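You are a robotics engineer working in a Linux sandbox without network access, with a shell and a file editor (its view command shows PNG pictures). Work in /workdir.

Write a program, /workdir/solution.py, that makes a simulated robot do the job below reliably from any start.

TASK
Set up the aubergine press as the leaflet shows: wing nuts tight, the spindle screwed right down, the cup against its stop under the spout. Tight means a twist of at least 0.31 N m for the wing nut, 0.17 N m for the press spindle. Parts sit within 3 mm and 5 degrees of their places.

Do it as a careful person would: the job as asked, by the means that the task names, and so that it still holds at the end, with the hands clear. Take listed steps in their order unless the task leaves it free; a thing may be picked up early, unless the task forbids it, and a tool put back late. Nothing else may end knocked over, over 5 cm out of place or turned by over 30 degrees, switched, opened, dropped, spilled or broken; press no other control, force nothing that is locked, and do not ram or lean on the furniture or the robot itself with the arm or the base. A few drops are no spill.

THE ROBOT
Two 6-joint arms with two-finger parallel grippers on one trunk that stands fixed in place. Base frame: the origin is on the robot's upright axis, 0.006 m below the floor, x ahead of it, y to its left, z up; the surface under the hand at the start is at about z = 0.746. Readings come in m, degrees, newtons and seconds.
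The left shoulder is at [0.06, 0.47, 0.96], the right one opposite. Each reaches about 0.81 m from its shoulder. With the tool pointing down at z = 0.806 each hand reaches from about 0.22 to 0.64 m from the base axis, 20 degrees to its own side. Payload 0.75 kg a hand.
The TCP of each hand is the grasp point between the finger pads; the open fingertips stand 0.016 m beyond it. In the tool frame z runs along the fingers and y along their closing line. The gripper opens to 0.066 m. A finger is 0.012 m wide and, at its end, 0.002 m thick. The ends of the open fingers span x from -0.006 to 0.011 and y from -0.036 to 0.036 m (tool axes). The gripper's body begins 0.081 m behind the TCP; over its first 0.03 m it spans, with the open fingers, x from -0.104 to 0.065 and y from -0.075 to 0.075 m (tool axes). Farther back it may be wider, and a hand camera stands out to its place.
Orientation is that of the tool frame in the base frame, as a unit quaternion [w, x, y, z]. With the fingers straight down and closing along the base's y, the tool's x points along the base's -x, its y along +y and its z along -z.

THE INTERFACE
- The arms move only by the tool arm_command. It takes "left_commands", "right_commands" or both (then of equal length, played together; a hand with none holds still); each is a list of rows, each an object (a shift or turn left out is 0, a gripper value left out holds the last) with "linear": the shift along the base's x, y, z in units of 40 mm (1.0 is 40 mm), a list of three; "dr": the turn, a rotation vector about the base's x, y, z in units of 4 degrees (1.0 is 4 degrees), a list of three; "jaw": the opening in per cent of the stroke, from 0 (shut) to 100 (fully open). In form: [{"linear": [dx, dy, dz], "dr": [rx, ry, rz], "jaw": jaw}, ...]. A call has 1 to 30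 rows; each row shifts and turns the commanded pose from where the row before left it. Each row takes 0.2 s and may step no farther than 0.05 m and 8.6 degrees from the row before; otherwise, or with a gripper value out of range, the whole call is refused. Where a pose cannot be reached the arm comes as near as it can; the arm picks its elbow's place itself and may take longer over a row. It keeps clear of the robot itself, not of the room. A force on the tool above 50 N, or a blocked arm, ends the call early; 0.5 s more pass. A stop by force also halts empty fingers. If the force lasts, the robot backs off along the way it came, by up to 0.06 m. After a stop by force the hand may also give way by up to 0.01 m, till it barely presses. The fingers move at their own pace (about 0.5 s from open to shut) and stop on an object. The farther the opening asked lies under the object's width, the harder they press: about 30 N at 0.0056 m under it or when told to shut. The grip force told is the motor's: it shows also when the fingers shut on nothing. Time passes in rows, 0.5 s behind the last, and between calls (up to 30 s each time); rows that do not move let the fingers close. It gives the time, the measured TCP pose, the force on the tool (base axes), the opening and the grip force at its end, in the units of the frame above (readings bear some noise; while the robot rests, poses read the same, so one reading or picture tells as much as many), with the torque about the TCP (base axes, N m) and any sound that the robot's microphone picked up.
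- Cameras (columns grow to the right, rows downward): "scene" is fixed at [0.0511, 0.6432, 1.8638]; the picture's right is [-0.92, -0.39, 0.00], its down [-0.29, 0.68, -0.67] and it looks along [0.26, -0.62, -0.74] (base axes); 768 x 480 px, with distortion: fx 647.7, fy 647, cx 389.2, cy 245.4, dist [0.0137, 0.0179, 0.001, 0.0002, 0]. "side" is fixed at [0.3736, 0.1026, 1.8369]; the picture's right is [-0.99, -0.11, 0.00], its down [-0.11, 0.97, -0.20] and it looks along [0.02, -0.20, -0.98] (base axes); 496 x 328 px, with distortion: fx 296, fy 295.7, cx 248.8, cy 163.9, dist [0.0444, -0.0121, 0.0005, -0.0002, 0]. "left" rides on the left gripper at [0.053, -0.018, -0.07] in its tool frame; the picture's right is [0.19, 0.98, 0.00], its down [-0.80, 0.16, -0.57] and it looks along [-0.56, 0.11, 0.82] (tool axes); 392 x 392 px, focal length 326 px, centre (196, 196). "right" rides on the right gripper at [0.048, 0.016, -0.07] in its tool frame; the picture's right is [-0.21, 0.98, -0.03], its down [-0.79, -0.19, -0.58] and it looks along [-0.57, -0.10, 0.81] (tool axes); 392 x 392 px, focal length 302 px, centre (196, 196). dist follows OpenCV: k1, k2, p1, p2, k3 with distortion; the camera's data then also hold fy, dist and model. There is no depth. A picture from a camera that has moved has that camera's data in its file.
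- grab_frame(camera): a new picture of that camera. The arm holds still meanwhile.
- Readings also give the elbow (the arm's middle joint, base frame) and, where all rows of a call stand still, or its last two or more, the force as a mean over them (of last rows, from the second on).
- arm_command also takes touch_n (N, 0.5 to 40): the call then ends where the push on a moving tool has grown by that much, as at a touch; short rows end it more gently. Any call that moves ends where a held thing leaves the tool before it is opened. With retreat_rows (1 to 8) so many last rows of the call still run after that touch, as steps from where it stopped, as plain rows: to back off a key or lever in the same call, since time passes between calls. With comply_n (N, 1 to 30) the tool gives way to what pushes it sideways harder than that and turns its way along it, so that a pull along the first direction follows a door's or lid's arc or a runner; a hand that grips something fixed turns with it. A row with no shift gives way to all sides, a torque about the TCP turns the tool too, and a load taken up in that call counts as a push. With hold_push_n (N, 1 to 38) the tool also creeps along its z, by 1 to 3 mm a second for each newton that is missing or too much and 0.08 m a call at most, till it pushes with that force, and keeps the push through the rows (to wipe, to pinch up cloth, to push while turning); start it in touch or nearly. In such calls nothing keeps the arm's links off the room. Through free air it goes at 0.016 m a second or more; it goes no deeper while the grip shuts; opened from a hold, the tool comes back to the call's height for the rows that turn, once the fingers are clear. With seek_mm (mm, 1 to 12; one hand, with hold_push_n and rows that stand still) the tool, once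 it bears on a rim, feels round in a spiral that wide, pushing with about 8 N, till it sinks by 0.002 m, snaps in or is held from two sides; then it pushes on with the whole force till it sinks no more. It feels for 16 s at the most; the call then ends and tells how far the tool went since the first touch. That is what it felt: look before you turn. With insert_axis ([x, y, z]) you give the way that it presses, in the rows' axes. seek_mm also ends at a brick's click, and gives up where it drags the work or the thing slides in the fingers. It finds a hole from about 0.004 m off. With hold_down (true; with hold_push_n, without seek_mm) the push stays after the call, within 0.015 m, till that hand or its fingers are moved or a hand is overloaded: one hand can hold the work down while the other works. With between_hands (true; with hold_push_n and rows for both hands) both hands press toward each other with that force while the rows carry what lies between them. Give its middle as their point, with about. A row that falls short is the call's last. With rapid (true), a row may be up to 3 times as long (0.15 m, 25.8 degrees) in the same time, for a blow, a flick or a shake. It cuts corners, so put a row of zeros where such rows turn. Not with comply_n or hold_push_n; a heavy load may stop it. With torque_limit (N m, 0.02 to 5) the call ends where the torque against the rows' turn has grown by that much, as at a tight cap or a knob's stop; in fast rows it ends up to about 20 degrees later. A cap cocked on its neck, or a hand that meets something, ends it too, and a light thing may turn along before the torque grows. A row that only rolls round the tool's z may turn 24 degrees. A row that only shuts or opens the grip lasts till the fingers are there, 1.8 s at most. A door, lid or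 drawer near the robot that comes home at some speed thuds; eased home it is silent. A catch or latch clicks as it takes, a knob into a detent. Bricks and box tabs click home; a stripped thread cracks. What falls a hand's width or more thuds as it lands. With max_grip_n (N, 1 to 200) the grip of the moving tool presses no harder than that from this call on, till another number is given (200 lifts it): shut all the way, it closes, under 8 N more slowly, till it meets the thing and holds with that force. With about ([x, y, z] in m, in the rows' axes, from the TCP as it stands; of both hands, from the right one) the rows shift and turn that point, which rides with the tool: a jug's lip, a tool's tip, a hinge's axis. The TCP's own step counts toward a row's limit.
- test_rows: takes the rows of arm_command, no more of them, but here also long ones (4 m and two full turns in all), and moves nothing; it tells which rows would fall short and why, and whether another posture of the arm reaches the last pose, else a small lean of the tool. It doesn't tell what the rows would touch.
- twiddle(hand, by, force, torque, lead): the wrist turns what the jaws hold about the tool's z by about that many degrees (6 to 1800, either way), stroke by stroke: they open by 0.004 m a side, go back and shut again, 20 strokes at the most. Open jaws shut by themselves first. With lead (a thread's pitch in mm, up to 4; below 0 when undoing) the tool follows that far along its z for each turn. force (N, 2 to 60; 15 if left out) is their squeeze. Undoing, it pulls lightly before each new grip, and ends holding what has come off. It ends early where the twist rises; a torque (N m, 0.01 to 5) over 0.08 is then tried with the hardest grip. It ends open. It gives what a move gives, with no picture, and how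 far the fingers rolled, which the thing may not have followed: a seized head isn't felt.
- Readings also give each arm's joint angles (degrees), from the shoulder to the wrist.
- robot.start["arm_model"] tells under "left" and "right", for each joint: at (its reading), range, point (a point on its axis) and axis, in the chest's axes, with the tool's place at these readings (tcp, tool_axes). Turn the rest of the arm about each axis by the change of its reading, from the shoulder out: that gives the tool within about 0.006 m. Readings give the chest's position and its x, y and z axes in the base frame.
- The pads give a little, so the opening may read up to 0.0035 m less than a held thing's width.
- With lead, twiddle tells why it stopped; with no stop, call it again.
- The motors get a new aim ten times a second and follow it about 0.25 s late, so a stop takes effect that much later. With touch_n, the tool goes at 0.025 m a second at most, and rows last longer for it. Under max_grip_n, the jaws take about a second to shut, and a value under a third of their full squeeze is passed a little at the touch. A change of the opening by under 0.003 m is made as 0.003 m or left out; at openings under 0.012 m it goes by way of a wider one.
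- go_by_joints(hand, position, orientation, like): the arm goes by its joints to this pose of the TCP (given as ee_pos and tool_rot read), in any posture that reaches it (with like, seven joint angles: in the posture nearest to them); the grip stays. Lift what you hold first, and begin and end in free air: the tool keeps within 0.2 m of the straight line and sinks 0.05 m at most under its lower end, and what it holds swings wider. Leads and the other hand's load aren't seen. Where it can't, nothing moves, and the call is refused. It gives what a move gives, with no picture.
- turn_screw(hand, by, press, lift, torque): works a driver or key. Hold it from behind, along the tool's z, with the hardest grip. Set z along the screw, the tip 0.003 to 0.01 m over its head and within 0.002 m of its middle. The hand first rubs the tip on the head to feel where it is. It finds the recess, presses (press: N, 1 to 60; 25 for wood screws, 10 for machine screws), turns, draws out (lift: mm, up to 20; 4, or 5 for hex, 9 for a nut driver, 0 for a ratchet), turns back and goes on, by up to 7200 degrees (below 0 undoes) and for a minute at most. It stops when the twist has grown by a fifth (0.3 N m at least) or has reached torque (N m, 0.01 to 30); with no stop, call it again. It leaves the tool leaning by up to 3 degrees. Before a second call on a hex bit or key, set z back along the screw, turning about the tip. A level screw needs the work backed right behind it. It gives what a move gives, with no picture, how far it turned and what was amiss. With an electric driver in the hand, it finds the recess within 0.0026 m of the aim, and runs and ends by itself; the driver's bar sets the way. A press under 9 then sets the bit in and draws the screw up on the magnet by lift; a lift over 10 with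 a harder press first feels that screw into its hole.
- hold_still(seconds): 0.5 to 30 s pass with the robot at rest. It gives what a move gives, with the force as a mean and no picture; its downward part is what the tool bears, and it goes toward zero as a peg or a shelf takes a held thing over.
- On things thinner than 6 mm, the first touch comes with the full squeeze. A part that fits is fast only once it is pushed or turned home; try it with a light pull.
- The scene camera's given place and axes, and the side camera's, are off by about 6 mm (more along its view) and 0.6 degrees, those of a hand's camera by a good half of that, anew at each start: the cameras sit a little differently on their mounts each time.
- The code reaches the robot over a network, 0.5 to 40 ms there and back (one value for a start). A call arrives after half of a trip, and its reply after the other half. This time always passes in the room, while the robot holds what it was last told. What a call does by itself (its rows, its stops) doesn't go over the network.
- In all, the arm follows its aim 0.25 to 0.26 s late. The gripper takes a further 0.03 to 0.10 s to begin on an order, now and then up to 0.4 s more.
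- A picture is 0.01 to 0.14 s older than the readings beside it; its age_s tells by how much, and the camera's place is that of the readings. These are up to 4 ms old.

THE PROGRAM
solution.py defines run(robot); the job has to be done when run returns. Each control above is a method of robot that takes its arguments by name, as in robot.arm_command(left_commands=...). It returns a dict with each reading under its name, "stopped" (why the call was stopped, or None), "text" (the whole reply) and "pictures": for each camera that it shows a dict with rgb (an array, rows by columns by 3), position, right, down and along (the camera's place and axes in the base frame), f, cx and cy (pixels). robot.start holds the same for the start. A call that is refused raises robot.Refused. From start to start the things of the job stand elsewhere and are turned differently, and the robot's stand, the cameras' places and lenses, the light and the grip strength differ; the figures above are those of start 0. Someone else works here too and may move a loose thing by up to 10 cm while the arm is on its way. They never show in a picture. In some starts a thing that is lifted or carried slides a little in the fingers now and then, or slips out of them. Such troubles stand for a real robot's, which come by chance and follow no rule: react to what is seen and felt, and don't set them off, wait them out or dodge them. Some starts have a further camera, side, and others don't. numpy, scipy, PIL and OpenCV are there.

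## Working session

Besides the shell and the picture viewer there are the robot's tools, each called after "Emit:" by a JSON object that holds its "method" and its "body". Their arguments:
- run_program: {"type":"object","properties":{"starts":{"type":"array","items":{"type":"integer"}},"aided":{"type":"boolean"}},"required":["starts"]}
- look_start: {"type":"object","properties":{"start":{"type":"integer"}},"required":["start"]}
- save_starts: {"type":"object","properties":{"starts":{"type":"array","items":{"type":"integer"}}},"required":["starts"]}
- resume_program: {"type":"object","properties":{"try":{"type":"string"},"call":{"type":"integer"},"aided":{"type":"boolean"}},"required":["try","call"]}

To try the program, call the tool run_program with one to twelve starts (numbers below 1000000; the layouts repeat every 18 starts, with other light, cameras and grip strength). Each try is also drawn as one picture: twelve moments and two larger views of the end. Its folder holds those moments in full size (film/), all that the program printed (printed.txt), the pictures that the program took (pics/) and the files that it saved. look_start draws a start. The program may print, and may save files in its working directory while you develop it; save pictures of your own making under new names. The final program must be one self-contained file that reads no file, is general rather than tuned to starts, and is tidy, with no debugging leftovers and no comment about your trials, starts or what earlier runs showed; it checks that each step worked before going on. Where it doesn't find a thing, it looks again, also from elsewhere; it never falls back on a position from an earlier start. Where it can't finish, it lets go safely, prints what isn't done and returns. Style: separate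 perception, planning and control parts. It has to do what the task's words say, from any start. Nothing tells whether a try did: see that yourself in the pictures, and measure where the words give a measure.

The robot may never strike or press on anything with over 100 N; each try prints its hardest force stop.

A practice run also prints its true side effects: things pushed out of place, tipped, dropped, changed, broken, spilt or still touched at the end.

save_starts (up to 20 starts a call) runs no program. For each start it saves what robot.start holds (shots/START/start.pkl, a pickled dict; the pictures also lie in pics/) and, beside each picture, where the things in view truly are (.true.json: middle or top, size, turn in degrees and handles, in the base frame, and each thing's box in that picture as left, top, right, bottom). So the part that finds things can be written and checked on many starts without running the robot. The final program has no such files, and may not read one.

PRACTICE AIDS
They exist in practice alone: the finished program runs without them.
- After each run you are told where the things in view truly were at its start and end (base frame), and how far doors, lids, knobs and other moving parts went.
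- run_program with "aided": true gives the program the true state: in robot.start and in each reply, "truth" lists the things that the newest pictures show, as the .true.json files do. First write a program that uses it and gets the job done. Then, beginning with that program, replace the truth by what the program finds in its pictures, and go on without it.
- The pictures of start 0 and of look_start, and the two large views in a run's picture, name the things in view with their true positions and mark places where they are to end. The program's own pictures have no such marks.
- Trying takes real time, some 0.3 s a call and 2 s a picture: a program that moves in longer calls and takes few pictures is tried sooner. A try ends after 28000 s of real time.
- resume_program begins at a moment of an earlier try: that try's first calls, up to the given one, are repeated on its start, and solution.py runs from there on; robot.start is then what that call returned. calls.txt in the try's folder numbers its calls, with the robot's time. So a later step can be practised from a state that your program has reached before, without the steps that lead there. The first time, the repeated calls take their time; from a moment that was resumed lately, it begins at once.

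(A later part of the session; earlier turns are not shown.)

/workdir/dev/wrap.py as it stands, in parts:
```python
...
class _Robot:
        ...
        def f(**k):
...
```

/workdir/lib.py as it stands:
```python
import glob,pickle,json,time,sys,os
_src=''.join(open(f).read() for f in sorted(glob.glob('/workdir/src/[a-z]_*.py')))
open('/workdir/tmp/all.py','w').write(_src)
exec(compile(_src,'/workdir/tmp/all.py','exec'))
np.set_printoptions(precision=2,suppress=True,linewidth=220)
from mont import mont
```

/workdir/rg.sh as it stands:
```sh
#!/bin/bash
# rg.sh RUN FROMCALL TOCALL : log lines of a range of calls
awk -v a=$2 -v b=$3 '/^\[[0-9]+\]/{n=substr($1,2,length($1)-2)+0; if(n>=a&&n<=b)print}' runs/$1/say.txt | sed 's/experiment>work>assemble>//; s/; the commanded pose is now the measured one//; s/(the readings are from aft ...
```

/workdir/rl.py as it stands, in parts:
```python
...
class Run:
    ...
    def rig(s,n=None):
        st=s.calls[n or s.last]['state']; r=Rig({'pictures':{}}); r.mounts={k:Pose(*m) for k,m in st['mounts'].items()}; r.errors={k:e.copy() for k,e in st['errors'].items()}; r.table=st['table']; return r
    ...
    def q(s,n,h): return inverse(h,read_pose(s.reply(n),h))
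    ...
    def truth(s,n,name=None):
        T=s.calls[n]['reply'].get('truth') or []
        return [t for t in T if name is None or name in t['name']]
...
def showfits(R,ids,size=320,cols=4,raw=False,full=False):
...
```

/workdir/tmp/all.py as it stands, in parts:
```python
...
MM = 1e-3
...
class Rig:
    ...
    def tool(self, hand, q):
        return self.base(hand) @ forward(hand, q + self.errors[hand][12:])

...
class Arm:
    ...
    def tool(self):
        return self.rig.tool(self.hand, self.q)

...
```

```bash
cd /workdir && for s in 3 8 9 10 12; do echo "#### $s"; grep -v -E "fit#|SOUND|binds|=====|CHECK" runs/035_start$s/say.txt | grep -v "^ " | sed -n '/DROPPED/,$p' | awk '!/dropped\?/ || ($NF+0)<0.4' | cut -c1-130 | head -${N:-48}; done
```

```text
#### 3
[141] DROPPED second tube row 6
[142] MISHAP the right arm was stopped: the held thing left the tool
[213] dropped? [ 422.94 -264.57  749.46] tilt 85 q0.79 n808 before 0.19
[213] dropped? [ 422.97 -264.6   749.43] tilt 95 q0.79 n809 before 0.19
[213] dropped? [ 422.72 -261.3   750.7 ] tilt 85 q0.65 n834 before 0.18
[213] dropped? [ 393.09 -261.96  746.02] tilt 90 q0.60 n651 before 0.26
[213] dropped? [ 422.94 -264.58  749.43] tilt 85 q0.79 n808 before 0.19
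[213] dropped? [ 392.52 -264.03  751.41] tilt 85 q0.63 n725 before 0.26
[213] dropped? [ 422.93 -264.57  749.46] tilt 85 q0.79 n808 before 0.19
[213] dropped? [ 423.05 -264.62  749.07] tilt 94 q0.79 n808 before 0.19
[213] dropped? [ 392.51 -264.03  751.43] tilt 85 q0.64 n725 before 0.26
[213] dropped? [ 422.93 -264.57  749.47] tilt 85 q0.79 n808 before 0.19
[213] dropped? [ 422.97 -264.6   749.44] tilt 95 q0.79 n809 before 0.19
[213] dropped? [ 392.51 -264.    751.42] tilt 85 q0.63 n725 before 0.26
[213] dropped? [ 422.98 -264.6   749.4 ] tilt 95 q0.79 n809 before 0.19
[213] dropped? [ 422.97 -264.6   749.44] tilt 95 q0.79 n809 before 0.19
[213] LEG second tube right 0.72  lean 80 cant 0 ((0, 0, 135), 30)
[226] opening 18.2 for 19.9
[227] load 2.2 [0.421, -0.263, 0.79] yaw -104.0 tilt 84 z [0.769, 0.811]
[264] left -0.6 [0.544, -0.17, 0.828] yaw 80.0 tilt 180 z [0.749, 0.906]
[274] LEG crossbar right 0.59  lean 38 cant 0 ((0, 0, 9), 0)
[288] opening 34.1 for 33.9
[289] load 4.2 [0.326, -0.252, 0.772] yaw -83.0 tilt 1 z [0.762, 0.782]
[320] left -0.2 [0.555, -0.08, 0.916] yaw -97.0 tilt 1 z [0.906, 0.925]
[330] LEG spindle right 0.43  lean 39 cant 0 ((0, 0, 87), 30)
[345] opening 48.3 for 49.8
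[346] load 2.0 [0.558, -0.404, 0.831] yaw 75.0 tilt 0 z [0.783, 0.88]
[348] DROPPED spindle row 12
[349] MISHAP the right arm was stopped: the held thing left the tool
#### 8
[130] DROPPED second tube row 13
[131] MISHAP the right arm was stopped: the held thing left the tool
[212] dropped? [ 431.81 -277.82  748.29] tilt 90 q0.70 n754 before 0.23
[212] dropped? [ 431.8  -277.82  748.3 ] tilt 90 q0.69 n754 before 0.23
[212] dropped? [ 431.8  -277.82  748.3 ] tilt 90 q0.69 n754 before 0.23
[212] dropped? [ 431.82 -277.82  748.27] tilt 90 q0.70 n755 before 0.23
[212] dropped? [ 431.81 -277.82  748.28] tilt 90 q0.70 n755 before 0.23
[212] dropped? [ 431.8  -277.82  748.3 ] tilt 90 q0.70 n754 before 0.23
[212] dropped? [ 431.8  -277.82  748.32] tilt 90 q0.69 n754 before 0.23
[212] dropped? [ 431.8  -277.82  748.31] tilt 90 q0.69 n754 before 0.23
[212] LEG second tube right 0.24  lean 60 cant 0 ((0, 0, 135), 30)
[225] opening 17.1 for 18.7
[226] load 0.6 [0.431, -0.276, 0.794] yaw -3.0 tilt 90 z [0.782, 0.807]
[255] left 0.3 [0.542, -0.153, 0.83] yaw 108.0 tilt 0 z [0.756, 0.904]
[265] LEG crossbar right 1.19  lean 38 cant 0 ((0, 0, 9), 0)
[278] opening 31.9 for 31.8
[279] load 0.7 [0.336, -0.258, 0.783] yaw -110.0 tilt 0 z [0.774, 0.791]
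[300] left 9.0 [0.55, -0.068, 0.921] yaw -95.0 tilt 6 z [0.903, 0.94]
[325] left -0.0 [0.55, -0.069, 0.912] yaw -95.0 tilt 1 z [0.904, 0.921]
[335] LEG spindle right 0.43  lean 39 cant 0 ((0, 0, 87), 30)
[347] opening 45.1 for 46.8
[348] load 0.0 [0.646, -0.432, 0.841] yaw 159.0 tilt 0 z [0.795, 0.886]
[350] DROPPED spindle row 6
[351] MISHAP the right arm was stopped: the held thing left the tool
[422] MISHAP the spindle is not to be found
[487] MISHAP the spindle is not to be found
[552] MISHAP the spindle is not to be found
[617] MISHAP the spindle is not to be found
[618] clock 1315
[618] Traceback (most recent call last):
<run_path>.Trouble: the spindle is not to be found

[618] real time 1529 s, cpu 326 s
#### 9
[74] DROPPED first tube row 10
[75] MISHAP the right arm was stopped: the held thing left the tool
[146] dropped? [ 630.51 -249.92  764.69] tilt 82 q0.79 n746 before 0.19
[146] dropped? [ 630.51 -249.91  764.69] tilt 82 q0.79 n747 before 0.19
[146] dropped? [ 630.52 -249.91  764.69] tilt 98 q0.79 n748 before 0.19
[146] LEG first tube right 2.60  lean 70 cant 0 ((0, 0, 110), 30)
[159] opening 18.0 for 19.3
[160] load 0.0 [0.628, -0.254, 0.809] yaw -137.0 tilt 98 z [0.786, 0.832]
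[161] MISHAP the right arm has no free route
[187] left 0.1 [0.631, -0.253, 0.766] yaw -137.0 tilt 98 z [0.743, 0.788]
[192] LEG first tube right 2.69  lean 70 cant 0 ((0, 0, 110), 30)
[205] opening 18.0 for 19.3
[206] load 0.7 [0.63, -0.255, 0.808] yaw -136.0 tilt 98 z [0.785, 0.83]
[237] left 1.2 [0.56, -0.038, 0.838] yaw 68.0 tilt 180 z [0.762, 0.914]
[247] LEG second tube right 0.21  lean 50 cant 0 ((0, 0, 140), 0)
[260] opening 17.4 for 19.3
[261] load 0.2 [0.571, -0.362, 0.898] yaw -39.0 tilt 0 z [0.822, 0.975]
[263] DROPPED second tube row 12
[264] MISHAP the right arm was stopped: the held thing left the tool
[335] dropped? [ 455.99 -360.16  755.56] tilt 91 q0.68 n714 before 0.39
[335] dropped? [ 455.99 -360.16  755.55] tilt 89 q0.69 n714 before 0.38
[335] dropped? [ 456.08 -360.19  755.15] tilt 90 q0.69 n714 before 0.39
[335] dropped? [ 455.98 -360.17  755.54] tilt 89 q0.69 n713 before 0.38
[335] dropped? [ 455.95 -360.14  755.65] tilt 91 q0.68 n714 before 0.39
[335] LEG second tube right 0.65  lean 50 cant 0 ((0, 0, 135), 30)
[347] opening 17.7 for 19.3
[348] load 1.0 [0.456, -0.364, 0.8] yaw -14.0 tilt 90 z [0.787, 0.812]
[382] left 1.0 [0.526, -0.211, 0.838] yaw 66.0 tilt 0 z [0.762, 0.914]
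[392] LEG crossbar right 0.44  lean 30 cant 0 ((0, 0, 9), 0)
[406] opening 32.9 for 32.8
[407] load 1.8 [0.374, -0.39, 0.788] yaw -80.0 tilt 0 z [0.779, 0.797]
[437] left -0.2 [0.543, -0.124, 0.923] yaw 79.0 tilt 1 z [0.914, 0.932]
[447] LEG spindle right 0.34  lean 32 cant 0 ((0, 0, 87), 30)
[459] opening 46.2 for 48.2
[460] load 0.2 [0.525, -0.451, 0.847] yaw 127.0 tilt 0 z [0.801, 0.894]
[462] DROPPED spindle row 8
[463] MISHAP the right arm was stopped: the held thing left the tool
[478] LEG spindle right 0.35  lean 32 cant 0 ((0, 0, 87), 30)
[490] LEG spindle right 0.35  lean 32 cant 0 ((0, 0, 87), 30)
[502] LEG spindle right 0.35  lean 32 cant 0 ((0, 0, 87), 30)
[514] LEG spindle right 0.35  lean 32 cant 0 ((0, 0, 87), 30)
[526] LEG spindle right 0.35  lean 32 cant 0 ((0, 0, 87), 30)
[538] LEG spindle right 0.35  lean 32 cant 0 ((0, 0, 87), 30)
[550] LEG spindle right 0.35  lean 32 cant 0 ((0, 0, 87), 30)
[562] LEG spindle right 0.35  lean 32 cant 0 ((0, 0, 87), 30)
[574] LEG spindle right 0.35  lean 32 cant 0 ((0, 0, 87), 30)
[586] LEG spindle right 0.35  lean 32 cant 0 ((0, 0, 87), 30)
[598] LEG spindle right 0.35  lean 32 cant 0 ((0, 0, 87), 30)
#### 10
[74] DROPPED first tube row 6
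[75] MISHAP the right arm was stopped: the held thing left the tool
[146] dropped? [ 534.1  -127.32  759.08] tilt 100 q0.80 n905 before 0.34
[146] dropped? [ 534.07 -127.3   759.13] tilt 80 q0.80 n907 before 0.34
[146] dropped? [ 534.07 -127.31  759.14] tilt 80 q0.80 n908 before 0.34
[146] dropped? [ 534.49 -127.36  758.32] tilt 100 q0.80 n895 before 0.33
[146] dropped? [ 537.14 -127.71  752.79] tilt 95 q0.76 n771 before 0.34
[146] dropped? [ 534.02 -127.47  759.26] tilt 80 q0.80 n897 before 0.34
[146] dropped? [ 534.07 -127.32  759.15] tilt 80 q0.80 n907 before 0.34
[146] dropped? [ 534.08 -127.32  759.11] tilt 100 q0.80 n906 before 0.34
[146] LEG first tube right 1.12 relay lean 70 cant 90 ((0, 0, 85), 30)
[161] opening 16.7 for 18.6
[163] load 3.5 [0.527, -0.13, 0.799] yaw -5.0 tilt 81 z [0.775, 0.823]
[186] left -0.3 [0.286, 0.116, 0.746] yaw 0.0 tilt 90 z [0.734, 0.758]
[191] LEG first tube left 0.17  lean 60 cant 0 ((0, 0, 135), 30)
[206] opening 16.7 for 18.6
[207] load 2.1 [0.286, 0.118, 0.788] yaw 0.0 tilt 89 z [0.775, 0.801]
[243] left -0.7 [0.581, 0.08, 0.826] yaw 41.0 tilt 180 z [0.752, 0.9]
[253] LEG second tube right 0.23  lean 50 cant 0 ((0, 0, 140), 0)
[267] opening 16.7 for 18.6
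[268] load 0.0 [0.575, -0.256, 0.884] yaw -81.0 tilt 0 z [0.81, 0.958]
[270] DROPPED second tube row 7
[271] MISHAP the right arm was stopped: the held thing left the tool
[342] dropped? [472.74 -75.1  761.31] tilt 90 q0.76 n957 before 0.18
[342] dropped? [472.73 -75.11 761.33] tilt 90 q0.76 n957 before 0.18
[342] dropped? [472.74 -75.1  761.32] tilt 90 q0.76 n957 before 0.18
[342] dropped? [472.72 -75.11 761.33] tilt 90 q0.76 n957 before 0.18
[342] LEG second tube right 0.98  lean 60 cant 0 ((0, 0, 135), 30)
[353] opening 16.7 for 18.6
[354] load 0.8 [0.468, -0.075, 0.803] yaw 51.0 tilt 90 z [0.79, 0.815]
[386] left -0.4 [0.576, -0.09, 0.826] yaw -60.0 tilt 0 z [0.752, 0.9]
[396] LEG crossbar right 3.25  lean 49 cant 8 ((-28, 0, 9), 0)
[408] opening 31.5 for 31.6
[409] load 2.4 [0.442, -0.301, 0.777] yaw -97.0 tilt 1 z [0.767, 0.786]
[437] left 1.1 [0.578, -0.004, 0.909] yaw -92.0 tilt 8 z [0.899, 0.92]
[447] LEG spindle right 0.93  lean 53 cant 0 ((0, 0, 87), 30)
[462] opening 44.8 for 46.5
[463] load 0.2 [0.612, -0.333, 0.834] yaw 9.0 tilt 1 z [0.789, 0.879]
[465] DROPPED spindle row 11
[466] MISHAP the right arm was stopped: the held thing left the tool
[536] MISHAP the spindle is not to be found
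[601] MISHAP the spindle is not to be found
[666] MISHAP the spindle is not to be found
[731] MISHAP the spindle is not to be found
[732] clock 1567
[732] Traceback (most recent call last):
<run_path>.Trouble: the spindle is not to be found

#### 12
[134] DROPPED second tube row 12
[135] MISHAP the right arm was stopped: the held thing left the tool
[151] LEG second tube right 0.21  lean 50 cant 0 ((0, 0, 140), 0)
[163] opening 17.1 for 18.2
[164] load 0.3 [0.596, -0.224, 0.884] yaw -156.0 tilt 0 z [0.811, 0.956]
[193] left -0.7 [0.553, -0.142, 0.828] yaw -143.0 tilt 0 z [0.756, 0.9]
[203] LEG crossbar right 0.81  lean 44 cant 0 ((0, 0, 9), 0)
[215] opening 31.1 for 31.0
[216] load 2.0 [0.38, -0.374, 0.782] yaw -109.0 tilt 1 z [0.773, 0.791]
[245] left -0.2 [0.564, -0.059, 0.908] yaw 83.0 tilt 2 z [0.9, 0.917]
[255] LEG spindle right 0.51  lean 39 cant 0 ((0, 0, 87), 30)
[268] opening 44.1 for 45.6
[269] load 0.5 [0.614, -0.358, 0.837] yaw 149.0 tilt 0 z [0.793, 0.881]
[271] DROPPED spindle row 7
[272] MISHAP the right arm was stopped: the held thing left the tool
[342] dropped? [ 498.23 -448.07  754.17] tilt 79 q0.66 n615 before 0.18
[342] dropped? [ 495.18 -443.59  759.7 ] tilt 84 q0.58 n664 before 0.18
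[342] dropped? [ 497.92 -447.96  754.74] tilt 79 q0.66 n614 before 0.19
[342] LEG spindle right 0.76  lean 70 cant 0 ((0, 0, 31), 20)
[356] opening 9.5 for 10.6
[357] load 1.4 [0.5, -0.445, 0.804] yaw -70.0 tilt 76 z [0.761, 0.847]
[383] left -9.9 [0.564, -0.06, 0.95] yaw 49.0 tilt 0 z [0.906, 0.994]
[385] engage -35 risen 12.1 [0.564, -0.06, 0.962] yaw 14.0 tilt 1 z [0.918, 1.006] 0.0095
[408] left -12.5 [0.564, -0.059, 0.947] yaw 50.0 tilt 2 z [0.902, 0.992]
[409] righted from 1.2 to 0.1 [0.563, -0.061, 0.944] yaw 50.0 tilt 1 z [0.9, 0.989]
[411] engage -35 risen 10.0 [0.562, -0.06, 0.953] yaw 15.0 tilt 2 z [0.908, 0.997] 0.0095
[434] left -13.3 [0.564, -0.059, 0.947] yaw 52.0 tilt 3 z [0.901, 0.992]
[435] righted from 1.6 to 0.2 [0.564, -0.06, 0.944] yaw 52.0 tilt 1 z [0.899, 0.988]
[437] engage -35 risen 8.7 [0.563, -0.059, 0.949] yaw 17.0 tilt 2 z [0.905, 0.994] 0.0095
[459] left -12.1 [0.564, -0.059, 0.949] yaw 53.0 tilt 1 z [0.904, 0.993]
[461] engage -35 risen 10.6 [0.564, -0.059, 0.955] yaw 18.0 tilt 0 z [0.911, 0.999] 0.0095
[464] MISHAP the spindle does not go into its seat
[494] left 5.5 [0.499, -0.446, 0.762] yaw -55.0 tilt 84 z [0.723, 0.801]
[524] left 4.2 [0.497, -0.448, 0.762] yaw -55.0 tilt 84 z [0.723, 0.801]
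[551] left 4.8 [0.495, -0.446, 0.762] yaw -54.0 tilt 84 z [0.723, 0.8]
[577] left 7.1 [0.499, -0.447, 0.765] yaw -59.0 tilt 81 z [0.724, 0.805]
[599] LEG spindle right 0.66  lean 70 cant 0 ((0, 0, 31), 20)
[667] dropped? [ 503.84 -449.53  761.04] tilt 87 q0.61 n667 before 0.20
[667] dropped? [ 503.77 -449.34  761.51] tilt 87 q0.60 n667 before 0.19
[667] dropped? [ 503.79 -449.35  761.44] tilt 87 q0.60 n667 before 0.19
[667] LEG spindle right 0.58  lean 70 cant 0 ((0, 0, 31), 30)
[680] opening 9.5 for 10.6
[681] load 2.5 [0.503, -0.448, 0.806] yaw -55.0 tilt 84 z [0.768, 0.845]
[704] left -10.2 [0.564, -0.059, 0.95] yaw 51.0 tilt 1 z [0.905, 0.994]
[706] engage -35 risen 16.4 [0.563, -0.06, 0.967] yaw 16.0 tilt 1 z [0.922, 1.011] 0.0095
[730] left -10.7 [0.564, -0.06, 0.95] yaw 48.0 tilt 1 z [0.905, 0.994]
[732] engage -30 risen 13.2 [0.564, -0.058, 0.961] yaw 19.0 tilt 1 z [0.917, 1.006] 0.0095
[757] left -11.6 [0.564, -0.06, 0.949] yaw 58.0 tilt 3 z [0.904, 0.995]
```

```bash
cd /workdir && cat tmp/held.py; cat > tmp/x.py <<'EOF'
from rl import *
R=Run(sys.argv[1]); h='right'
for n in range(int(sys.argv[2]),int(sys.argv[3])):
    c=R.calls[n]; r=c['reply']
    if 'left_ee_pos' not in r: continue
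    t=R.rig(n).tool(h,R.q(n,h))
    print(n,c['where'].split('insert')[-1][-40:],(t.p/MM).round(),'F',np.round(r[h+'_force']),np.degrees(R.q(n,h)).round(),[(x['name'][-7:],x['centre'],x['yaw'],x['tilt']) for x in R.truth(n) if 'spindle' in x['name'] or 'crossbar' in x['name']])
EOF
./py tmp/x.py 035_start2 800 820;  ./py tmp/x.py 035_start5 398 412; ./py tmp/x.py 035_start12 378 390; ./rg.sh 035_start9 463 503 | cut -c1-150
```

```text
from rl import *
np.set_printoptions(precision=1,suppress=True,linewidth=250)
R=Run(sys.argv[1]); hand=sys.argv[2]
for n in range(int(sys.argv[3]),int(sys.argv[4])):
    c=R.calls[n]; st=c['state']; s=''
    if hand in st['held'] and hand+'_ee_pos' in c['reply']:
        rig=R.rig(n); h=st['held'][hand]; tool=rig.tool(hand,inverse(hand,read_pose(c['reply'],hand)))
        p=tool@Pose(h[1],h[2]); s='est %s axis %s'%(p.p*1000,p.r[:2,2]/DEG)
        T=sorted([t for t in (c['reply'].get('truth') or []) if h[0] in t['name']],key=lambda t:norm((t['centre']-p.p)[:2]))[:1]
        print(n,c['where'].replace('>persist><lambda>>travel>follow','')[-24:],[(t['centre'][:2],t['foot_top_z'][0],t['tilt'],t['yaw']) for t in T],s,c['reply'][hand+'_force'],c['reply'][hand+'_opening'])
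P=_tp(st['things']['press']) if 0 else Thing('press',Pose(*st['things']['press'][1:3]),st['things']['press'][3]); print(P.point(0,ROD_OFFSET,PLATE_TOP)*1000,P.point(0,-ROD_OFFSET,ROD_TOP)*1000)
800 r>slide>persist><lambda>>travel>follow>g [573.  13. 988.] F [-20. -16.  -5.] [ 42.  45.  48.  12.  37. -16.] [('rossbar', [0.578, 0.018, 0.95], -50.0, 0), ('spindle', [0.578, 0.019, 0.996], 64.0, 0)]
801 >enter>relax [573.  14. 988.] F [15. 14. -0.] [ 42.  45.  48.  12.  37. -16.] [('rossbar', [0.578, 0.019, 0.95], -50.0, 0), ('spindle', [0.578, 0.019, 0.996], 64.0, 0)]
802 >enter>settle>nudge>g [574.  12. 981.] F [-20. -17.  -7.] [ 42.  45.  48.  11.  37. -15.] [('rossbar', [0.579, 0.017, 0.943], -50.0, 1), ('spindle', [0.579, 0.017, 0.989], 63.0, 1)]
803 >enter>settle>nudge>g [574.  14. 982.] F [ 6.  7. -3.] [ 42.  45.  48.  12.  37. -16.] [('rossbar', [0.579, 0.018, 0.944], -50.0, 1), ('spindle', [0.578, 0.019, 0.99], 64.0, 1)]
804 >enter>lower>nudge>g [573.  13. 976.] F [-15. -12.  -4.] [ 42.  46.  48.  12.  37. -17.] [('rossbar', [0.578, 0.017, 0.938], -50.0, 2), ('spindle', [0.578, 0.019, 0.984], 64.0, 2)]
805 >enter>lower>nudge>g [574.  14. 974.] F [-3. -3.  1.] [ 42.  46.  48.  12.  37. -16.] [('rossbar', [0.578, 0.018, 0.936], -50.0, 1), ('spindle', [0.579, 0.019, 0.982], 64.0, 1)]
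806 >enter>lower>nudge>g [574.  14. 972.] F [-4. -4.  0.] [ 42.  46.  48.  12.  37. -16.] [('rossbar', [0.579, 0.018, 0.934], -50.0, 1), ('spindle', [0.579, 0.019, 0.979], 64.0, 1)]
807 >enter>lower>nudge>g [574.  14. 971.] F [ 1. -0.  2.] [ 42.  46.  48.  12.  37. -16.] [('rossbar', [0.579, 0.018, 0.933], -50.0, 1), ('spindle', [0.579, 0.019, 0.979], 63.0, 1)]
808 >enter>lower>nudge>g [574.  15. 966.] F [1. 3. 2.] [ 42.  47.  49.  12.  37. -16.] [('rossbar', [0.578, 0.019, 0.928], -50.0, 2), ('spindle', [0.579, 0.02, 0.973], 63.0, 2)]
809 >enter>lower>nudge>g [574.  14. 964.] F [2. 2. 2.] [ 42.  47.  49.  12.  36. -16.] [('rossbar', [0.578, 0.018, 0.926], -50.0, 2), ('spindle', [0.579, 0.02, 0.972], 64.0, 2)]
810 >enter>lower>nudge>g [574.  14. 960.] F [3. 2. 3.] [ 42.  47.  49.  12.  36. -16.] [('rossbar', [0.579, 0.018, 0.923], -50.0, 2), ('spindle', [0.579, 0.019, 0.968], 64.0, 2)]
811 e>slide>persist><lambda>>travel>follow>g [573.  13. 942.] F [ 36.  32. -10.] [ 42.  47.  53.  14.  32. -18.] [('rossbar', [0.578, 0.017, 0.904], -50.0, 1), ('spindle', [0.578, 0.018, 0.95], 63.0, 1)]
812 >engage>swing>travel>follow>g [572.  15. 948.] F [-12. -16.  -7.] [ 47.  47.  52. -22.  33.  29.] [('rossbar', [0.579, 0.017, 0.911], -70.0, 1), ('spindle', [0.579, 0.018, 0.957], 44.0, 1)]
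813 e>slide>persist><lambda>>travel>follow>g [572.  16. 957.] F [18. 22. -9.] [ 47.  47.  51. -22.  35.  28.] [('rossbar', [0.579, 0.019, 0.919], -70.0, 1), ('spindle', [0.579, 0.019, 0.965], 44.0, 1)]
814 >engage>relax [573.  16. 958.] F [ 9. 11. -4.] [ 47.  47.  50. -22.  35.  29.] [('rossbar', [0.58, 0.019, 0.92], -70.0, 1), ('spindle', [0.58, 0.019, 0.966], 43.0, 1)]
815 >relax [573.  15. 957.] F [ 1.  2. -6.] [ 47.  47.  50. -22.  35.  29.] [('rossbar', [0.58, 0.018, 0.919], -70.0, 1), ('spindle', [0.58, 0.019, 0.965], 43.0, 1)]
816 >slide>persist><lambda>>travel>follow>g [573.  16. 986.] F [11. 12. -8.] [ 47.  47.  44. -19.  41.  25.] [('rossbar', [0.579, 0.019, 0.948], -70.0, 1), ('spindle', [0.58, 0.02, 0.994], 43.0, 1)]
817 >move>persist><lambda>>travel>follow>g [574.  15. 971.] F [-10. -10.  -5.] [ 46.  47.  47. -11.  39.  14.] [('rossbar', [0.579, 0.018, 0.933], -64.0, 3), ('spindle', [0.58, 0.019, 0.979], 50.0, 3)]
818 ove>persist><lambda>>travel>follow>relax [574.  15. 971.] F [ 4.  5. -5.] [ 46.  47.  47. -11.  39.  14.] [('rossbar', [0.578, 0.018, 0.933], -64.0, 3), ('spindle', [0.58, 0.019, 0.978], 49.0, 3)]
819 >move>persist><lambda>>travel>follow>g [573.  12. 957.] F [-18. -18.  -7.] [44. 47. 49. -2. 37.  2.] [('rossbar', [0.577, 0.014, 0.919], -58.0, 4), ('spindle', [0.579, 0.017, 0.965], 55.0, 4)]
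398 >enter>lower>nudge>g [549. -37. 974.] F [2. 3. 5.] [ 44.  34.  70. -18.  31.  24.] [('rossbar', [0.552, -0.035, 0.929], -94.0, 0), ('spindle', [0.553, -0.033, 0.983], 127.0, 1)]
399 >enter>lower>nudge>g [549. -37. 974.] F [-0.  1.  4.] [ 44.  34.  70. -18.  31.  24.] [('rossbar', [0.552, -0.035, 0.929], -94.0, 0), ('spindle', [0.553, -0.033, 0.983], 127.0, 1)]
400 >enter>lower>nudge>g [549. -38. 969.] F [-8. -7.  3.] [ 44.  34.  70. -18.  31.  24.] [('rossbar', [0.551, -0.035, 0.929], -94.0, 0), ('spindle', [0.552, -0.034, 0.978], 128.0, 3)]
401 >enter>lower>nudge>g [549. -38. 969.] F [-6. -7.  3.] [ 44.  34.  70. -18.  31.  24.] [('rossbar', [0.551, -0.035, 0.929], -94.0, 0), ('spindle', [0.552, -0.034, 0.978], 128.0, 3)]
402 >enter>lower>nudge>g [550. -38. 969.] F [-12. -12.   3.] [ 43.  34.  70. -17.  31.  23.] [('rossbar', [0.551, -0.035, 0.93], -94.0, 0), ('spindle', [0.552, -0.034, 0.978], 129.0, 3)]
403 >enter>lower>nudge>g [551. -38. 968.] F [-16. -16.   4.] [ 43.  35.  70. -17.  31.  24.] [('rossbar', [0.552, -0.035, 0.93], -94.0, 3), ('spindle', [0.554, -0.035, 0.977], 125.0, 3)]
404 >enter>lower>nudge>g [551. -38. 968.] F [-16. -16.   5.] [ 43.  35.  70. -16.  31.  23.] [('rossbar', [0.552, -0.035, 0.93], -94.0, 3), ('spindle', [0.554, -0.035, 0.977], 125.0, 3)]
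405 e>slide>persist><lambda>>travel>follow>g [549. -38. 967.] F [16. 15. -2.] [ 44.  34.  72. -20.  29.  27.] [('rossbar', [0.552, -0.035, 0.93], -94.0, 1), ('spindle', [0.553, -0.035, 0.977], 126.0, 1)]
406 >engage>swing>travel>follow>g [548. -33. 967.] F [-18. -24.  -3.] [ 53.  48.  47. -48.  64.  72.] [('rossbar', [0.552, -0.035, 0.93], -94.0, 1), ('spindle', [0.553, -0.035, 0.977], 91.0, 1)]
407 e>slide>persist><lambda>>travel>follow>g [547. -32. 973.] F [ -3.  -6. -13.] [ 53.  48.  45. -46.  65.  71.] [('rossbar', [0.551, -0.034, 0.936], -94.0, 2), ('spindle', [0.552, -0.034, 0.983], 91.0, 2)]
408 >engage>relax [547. -33. 971.] F [ 9. 12. -2.] [ 53.  48.  46. -46.  65.  71.] [('rossbar', [0.551, -0.035, 0.933], -94.0, 2), ('spindle', [0.552, -0.035, 0.98], 90.0, 2)]
409 >relax [547. -34. 971.] F [ 9. 11. -1.] [ 53.  48.  46. -46.  65.  71.] [('rossbar', [0.551, -0.036, 0.933], -94.0, 2), ('spindle', [0.552, -0.035, 0.98], 90.0, 2)]
410 >slide>persist><lambda>>travel>follow>g [546. -34. 990.] F [-14. -16.  -8.] [ 53.  48.  40. -44.  70.  67.] [('rossbar', [0.549, -0.036, 0.952], -95.0, 3), ('spindle', [0.551, -0.036, 0.999], 90.0, 3)]
411 >move>persist><lambda>>travel>follow>g [ 547.  -40. 1003.] F [17. 17. -1.] [ 44.  31.  69. -16.  33.  22.] [('rossbar', [0.546, -0.034, 0.941], -97.0, 9), ('spindle', [0.551, -0.035, 1.013], 126.0, 6)]
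378 >enter>lower>nudge>g [549. -64. 945.] F [ 0. -2.  4.] [  52.   36.   87. -110.   37.  -57.] [('rossbar', [0.563, -0.06, 0.908], 83.0, 0), ('spindle', [0.564, -0.059, 0.959], 50.0, 0)]
379 >enter>lower>nudge>g [549. -64. 938.] F [-5. -7.  4.] [  52.   37.   87. -110.   37.  -57.] [('rossbar', [0.563, -0.06, 0.908], 83.0, 0), ('spindle', [0.564, -0.059, 0.952], 50.0, 1)]
380 >enter>lower>nudge>g [549. -64. 937.] F [-7. -9.  5.] [  52.   37.   87. -110.   37.  -56.] [('rossbar', [0.563, -0.059, 0.908], 82.0, 1), ('spindle', [0.564, -0.059, 0.95], 50.0, 1)]
381 >enter>lower>nudge>g [549. -64. 937.] F [-8. -9.  4.] [  52.   37.   87. -110.   37.  -56.] [('rossbar', [0.564, -0.059, 0.908], 82.0, 1), ('spindle', [0.564, -0.059, 0.95], 50.0, 1)]
382 >enter>lower>nudge>g [550. -64. 937.] F [-10. -12.   5.] [  52.   37.   87. -110.   37.  -56.] [('rossbar', [0.564, -0.059, 0.908], 82.0, 1), ('spindle', [0.564, -0.059, 0.95], 50.0, 1)]
383 >enter>lower>nudge>g [550. -64. 937.] F [-15. -15.   9.] [  52.   37.   87. -110.   37.  -56.] [('rossbar', [0.564, -0.06, 0.908], 82.0, 0), ('spindle', [0.564, -0.06, 0.95], 49.0, 0)]
384 >engage>swing>travel>follow>g [550. -57. 937.] F [-15. -24.   2.] [ 59.  60.  42. -78.  76. -81.] [('rossbar', [0.564, -0.06, 0.908], 82.0, 0), ('spindle', [0.564, -0.06, 0.95], 14.0, 0)]
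385 e>slide>persist><lambda>>travel>follow>g [550. -57. 949.] F [-1. -2. -9.] [ 59.  59.  42. -77.  77. -83.] [('rossbar', [0.564, -0.06, 0.92], 82.0, 1), ('spindle', [0.564, -0.06, 0.962], 14.0, 1)]
386 >engage>relax [550. -57. 949.] F [ -6. -11.  -4.] [ 59.  59.  42. -77.  77. -83.] [('rossbar', [0.564, -0.06, 0.92], 82.0, 1), ('spindle', [0.564, -0.06, 0.962], 14.0, 1)]
387 >relax [550. -57. 949.] F [ -8. -14.  -4.] [ 59.  59.  42. -77.  77. -83.] [('rossbar', [0.564, -0.06, 0.92], 82.0, 1), ('spindle', [0.564, -0.06, 0.962], 14.0, 1)]
388 >slide>persist><lambda>>travel>follow>g [550. -58. 972.] F [12. 21. -7.] [ 59.  58.  40. -76.  78. -86.] [('rossbar', [0.563, -0.06, 0.943], 82.0, 1), ('spindle', [0.564, -0.06, 0.985], 14.0, 1)]
389 >move>persist><lambda>>travel>follow>g [547. -66. 969.] F [12. 16. -9.] [  52.   33.   87. -106.   36.  -63.] [('rossbar', [0.561, -0.061, 0.941], 118.0, 0), ('spindle', [0.561, -0.061, 0.983], 50.0, 0)]
[463] MISHAP the right arm was stopped: the held thing left the tool
[478] fit#367 block [472, 474, 476, 477, 478] q0.87 n862 d [-0.01 0.25 0.23] [ 0. -0. 0.06]
[478] fit#368 basket [472, 474, 476, 477, 478] q0.78 n470 d [-0.64 0.23 0.01] [-0. -0. -0.]
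[478] fit#369 plunger [472, 474, 476, 477, 478] q0.83 n377 d [-0.17 -0.3 0.31] [ 0. -0. 0.]
[478] fit#370 cup [472, 474, 476, 477, 478] q0.83 n604 d [-1.09 0.97 -0.81] [-0. 0. -0.]
[478] fit#371 nut [472, 474, 476, 477, 478] q0.68 n354 d [ 1.52 -0.12 0.01] [0. 0. 0.91]
[478] fit#372 nut [472, 474, 476, 477, 478] q0.70 n304 d [ 0.15 -0.53 0.08] [0. 0. 0.34]
[478] fit#373 spindle [472, 474, 476, 477, 478] q0.66 n275 d [-0.01 -0.58 0.09] [-0. 0. 5.81]
[478] fit#374 spindle [472, 474, 476, 477, 478] q0.33 n363 d [-0.05 1.88 -0.1 ] [-0. 0. -7.32]
[478] fit#375 spindle [472, 474, 476, 477, 478] q0.34 n310 d [ 1.51 -1.27 0.25] [-0. 0. -1.8]
[478] fit#376 spindle [472, 474, 476, 477, 478] q0.31 n321 d [ 2.33 1.92 -0.84] [ 0. -0. 5.14]
[478] LEG spindle right 0.35 lean 32 cant 0 ((0, 0, 87), 30)
[481] fit#377 spindle [481] q0.44 n78 d [-2.59 -1.78 -0.12] [ -0. 0. -13.01]
[490] fit#378 block [484, 486, 488, 489, 490] q0.91 n853 d [ 0.38 -0.06 0.11] [ 0. -0. 0.01]
[490] fit#379 basket [484, 486, 488, 489, 490] q0.79 n478 d [-0.91 0.32 -0.41] [-0. -0. -0.]
[490] fit#380 plunger [484, 486, 488, 489, 490] q0.84 n375 d [ 0.03 -0.44 0.09] [ 0. -0. 0.]
[490] fit#381 cup [484, 486, 488, 489, 490] q0.85 n579 d [-1.06 1.02 -0.5 ] [-0. 0. -0.]
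[490] fit#382 nut [484, 486, 488, 489, 490] q0.67 n313 d [ 1.06 -0.2 -0.21] [0. 0. 2.43]
[490] fit#383 nut [484, 486, 488, 489, 490] q0.71 n296 d [ 0.49 -0.8 -0.01] [0. 0. 0.4]
[490] fit#384 spindle [484, 486, 488, 489, 490] q0.70 n265 d [-1.68 -1.1 0.15] [0. 0. 5.91]
[490] fit#385 spindle [484, 486, 488, 489, 490] q0.32 n292 d [3.37 2.3 0.58] [-0. 0. 1.8]
[490] fit#386 spindle [484, 486, 488, 489, 490] q0.33 n272 d [ 2.81 1.57 -0.32] [ 0. -0. -4.76]
[490] fit#387 spindle [484, 486, 488, 489, 490] q0.34 n265 d [ 0.64 0.37 -0.73] [ 0. -0. 8.62]
[490] LEG spindle right 0.35 lean 32 cant 0 ((0, 0, 87), 30)
[493] fit#388 spindle [493] q0.50 n53 d [0.62 0.24 0.14] [0. 0. 1.38]
[502] fit#389 block [496, 498, 500, 501, 502] q0.90 n742 d [ 0.42 0.23 -0.04] [0. 0. 0.]
[502] fit#390 basket [496, 498, 500, 501, 502] q0.80 n476 d [-0.64 0.05 -0.33] [-0. -0. -0.]
[502] fit#391 plunger [496, 498, 500, 501, 502] q0.83 n375 d [-0.06 -0.4 0.14] [ 0. -0. 0.]
[502] fit#392 cup [496, 498, 500, 501, 502] q0.85 n582 d [-0.32 0.51 -0.54] [-0. 0. -0.]
[502] fit#393 nut [496, 498, 500, 501, 502] q0.67 n314 d [ 1.02 -0.4 -0.2 ] [0. 0. 1.85]
[502] fit#394 nut [496, 498, 500, 501, 502] q0.71 n296 d [ 0.18 -0.65 0.01] [0. 0. 0.78]
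[502] fit#395 spindle [496, 498, 500, 501, 502] q0.68 n266 d [-1.86 -1. -0.21] [-0. 0. 4.08]
[502] fit#396 spindle [496, 498, 500, 501, 502] q0.29 n310 d [0.95 0.61 0.23] [ 0. -0. 2.92]
[502] fit#397 spindle [496, 498, 500, 501, 502] q0.28 n314 d [ 0.87 4.12 -0.8 ] [-0. -0. -5.37]
[502] fit#398 spindle [496, 498, 500, 501, 502] q0.31 n256 d [ 1.13 -2.23 -0.52] [ 0. 0. -8.92]
[502] LEG spindle right 0.35 lean 32 cant 0 ((0, 0, 87), 30)
```

```bash
cd /workdir && grep -E "fit#.* spindle +\[[0-9]+\]" runs/035_start9/say.txt | cut -c1-100; cat > tmp/x.py <<'EOF'
from rl import *
R=Run('035_start9')
ids=[i for i,f in enumerate(R.fits) if f['guess'][0]=='spindle' and len(f['views'])==1 and not f['hand']][:4]
showfits(R,ids,380,4,raw=True,full=True)
print([x for x in R.truth(481) if 'spindle' in x['name']])
EOF
./py tmp/x.py
```

```text
[450]   fit#363 spindle  [450] q0.63 n51 d [0.17 0.37 0.15] [-0.    0.   -2.98]
[456]   fit#365 spindle  [456] q0.49 n45 d [-0.52  0.49  0.3 ] [0.   0.   0.39]
[481]   fit#377 spindle  [481] q0.44 n78 d [-2.59 -1.78 -0.12] [ -0.     0.   -13.01]
[493]   fit#388 spindle  [493] q0.50 n53 d [0.62 0.24 0.14] [0.   0.   1.38]
[505]   fit#399 spindle  [505] q0.48 n82 d [0.8  0.29 0.91] [-0.   -0.    1.36]
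[517]   fit#410 spindle  [517] q0.44 n82 d [0.86 0.69 0.87] [-0.    0.    5.38]
[529]   fit#421 spindle  [529] q0.47 n82 d [-0.24 -0.96  1.39] [0.   0.   4.07]
[541]   fit#432 spindle  [541] q0.47 n80 d [0.18 0.31 1.04] [0.   0.   5.56]
[553]   fit#443 spindle  [553] q0.46 n82 d [ 0.31 -0.01  0.77] [ 0.    0.   -1.24]
[565]   fit#454 spindle  [565] q0.49 n82 d [0.64 0.83 0.4 ] [  0.     0.   -10.01]
[577]   fit#465 spindle  [577] q0.51 n82 d [0.31 0.54 0.65] [-0.    0.   -7.81]
[589]   fit#476 spindle  [589] q0.46 n82 d [0.51 1.8  0.64] [-0.    0.   -4.93]
[601]   fit#487 spindle  [601] q0.49 n80 d [0.06 1.93 0.44] [0.   0.   8.38]
[613]   fit#498 spindle  [613] q0.49 n82 d [0.81 0.58 0.54] [-0.    0.   -3.07]
[625]   fit#509 spindle  [625] q0.46 n82 d [0.36 0.1  0.92] [ 0.    0.   -5.85]
[{'name': 'press spindle', 'centre': [0.529, -0.449, 0.798], 'size': [0.055, 0.047, 0.093], 'yaw': 125.0, 'tilt': 6, 'foot_top_z': [0.749, 0.847]}]
```

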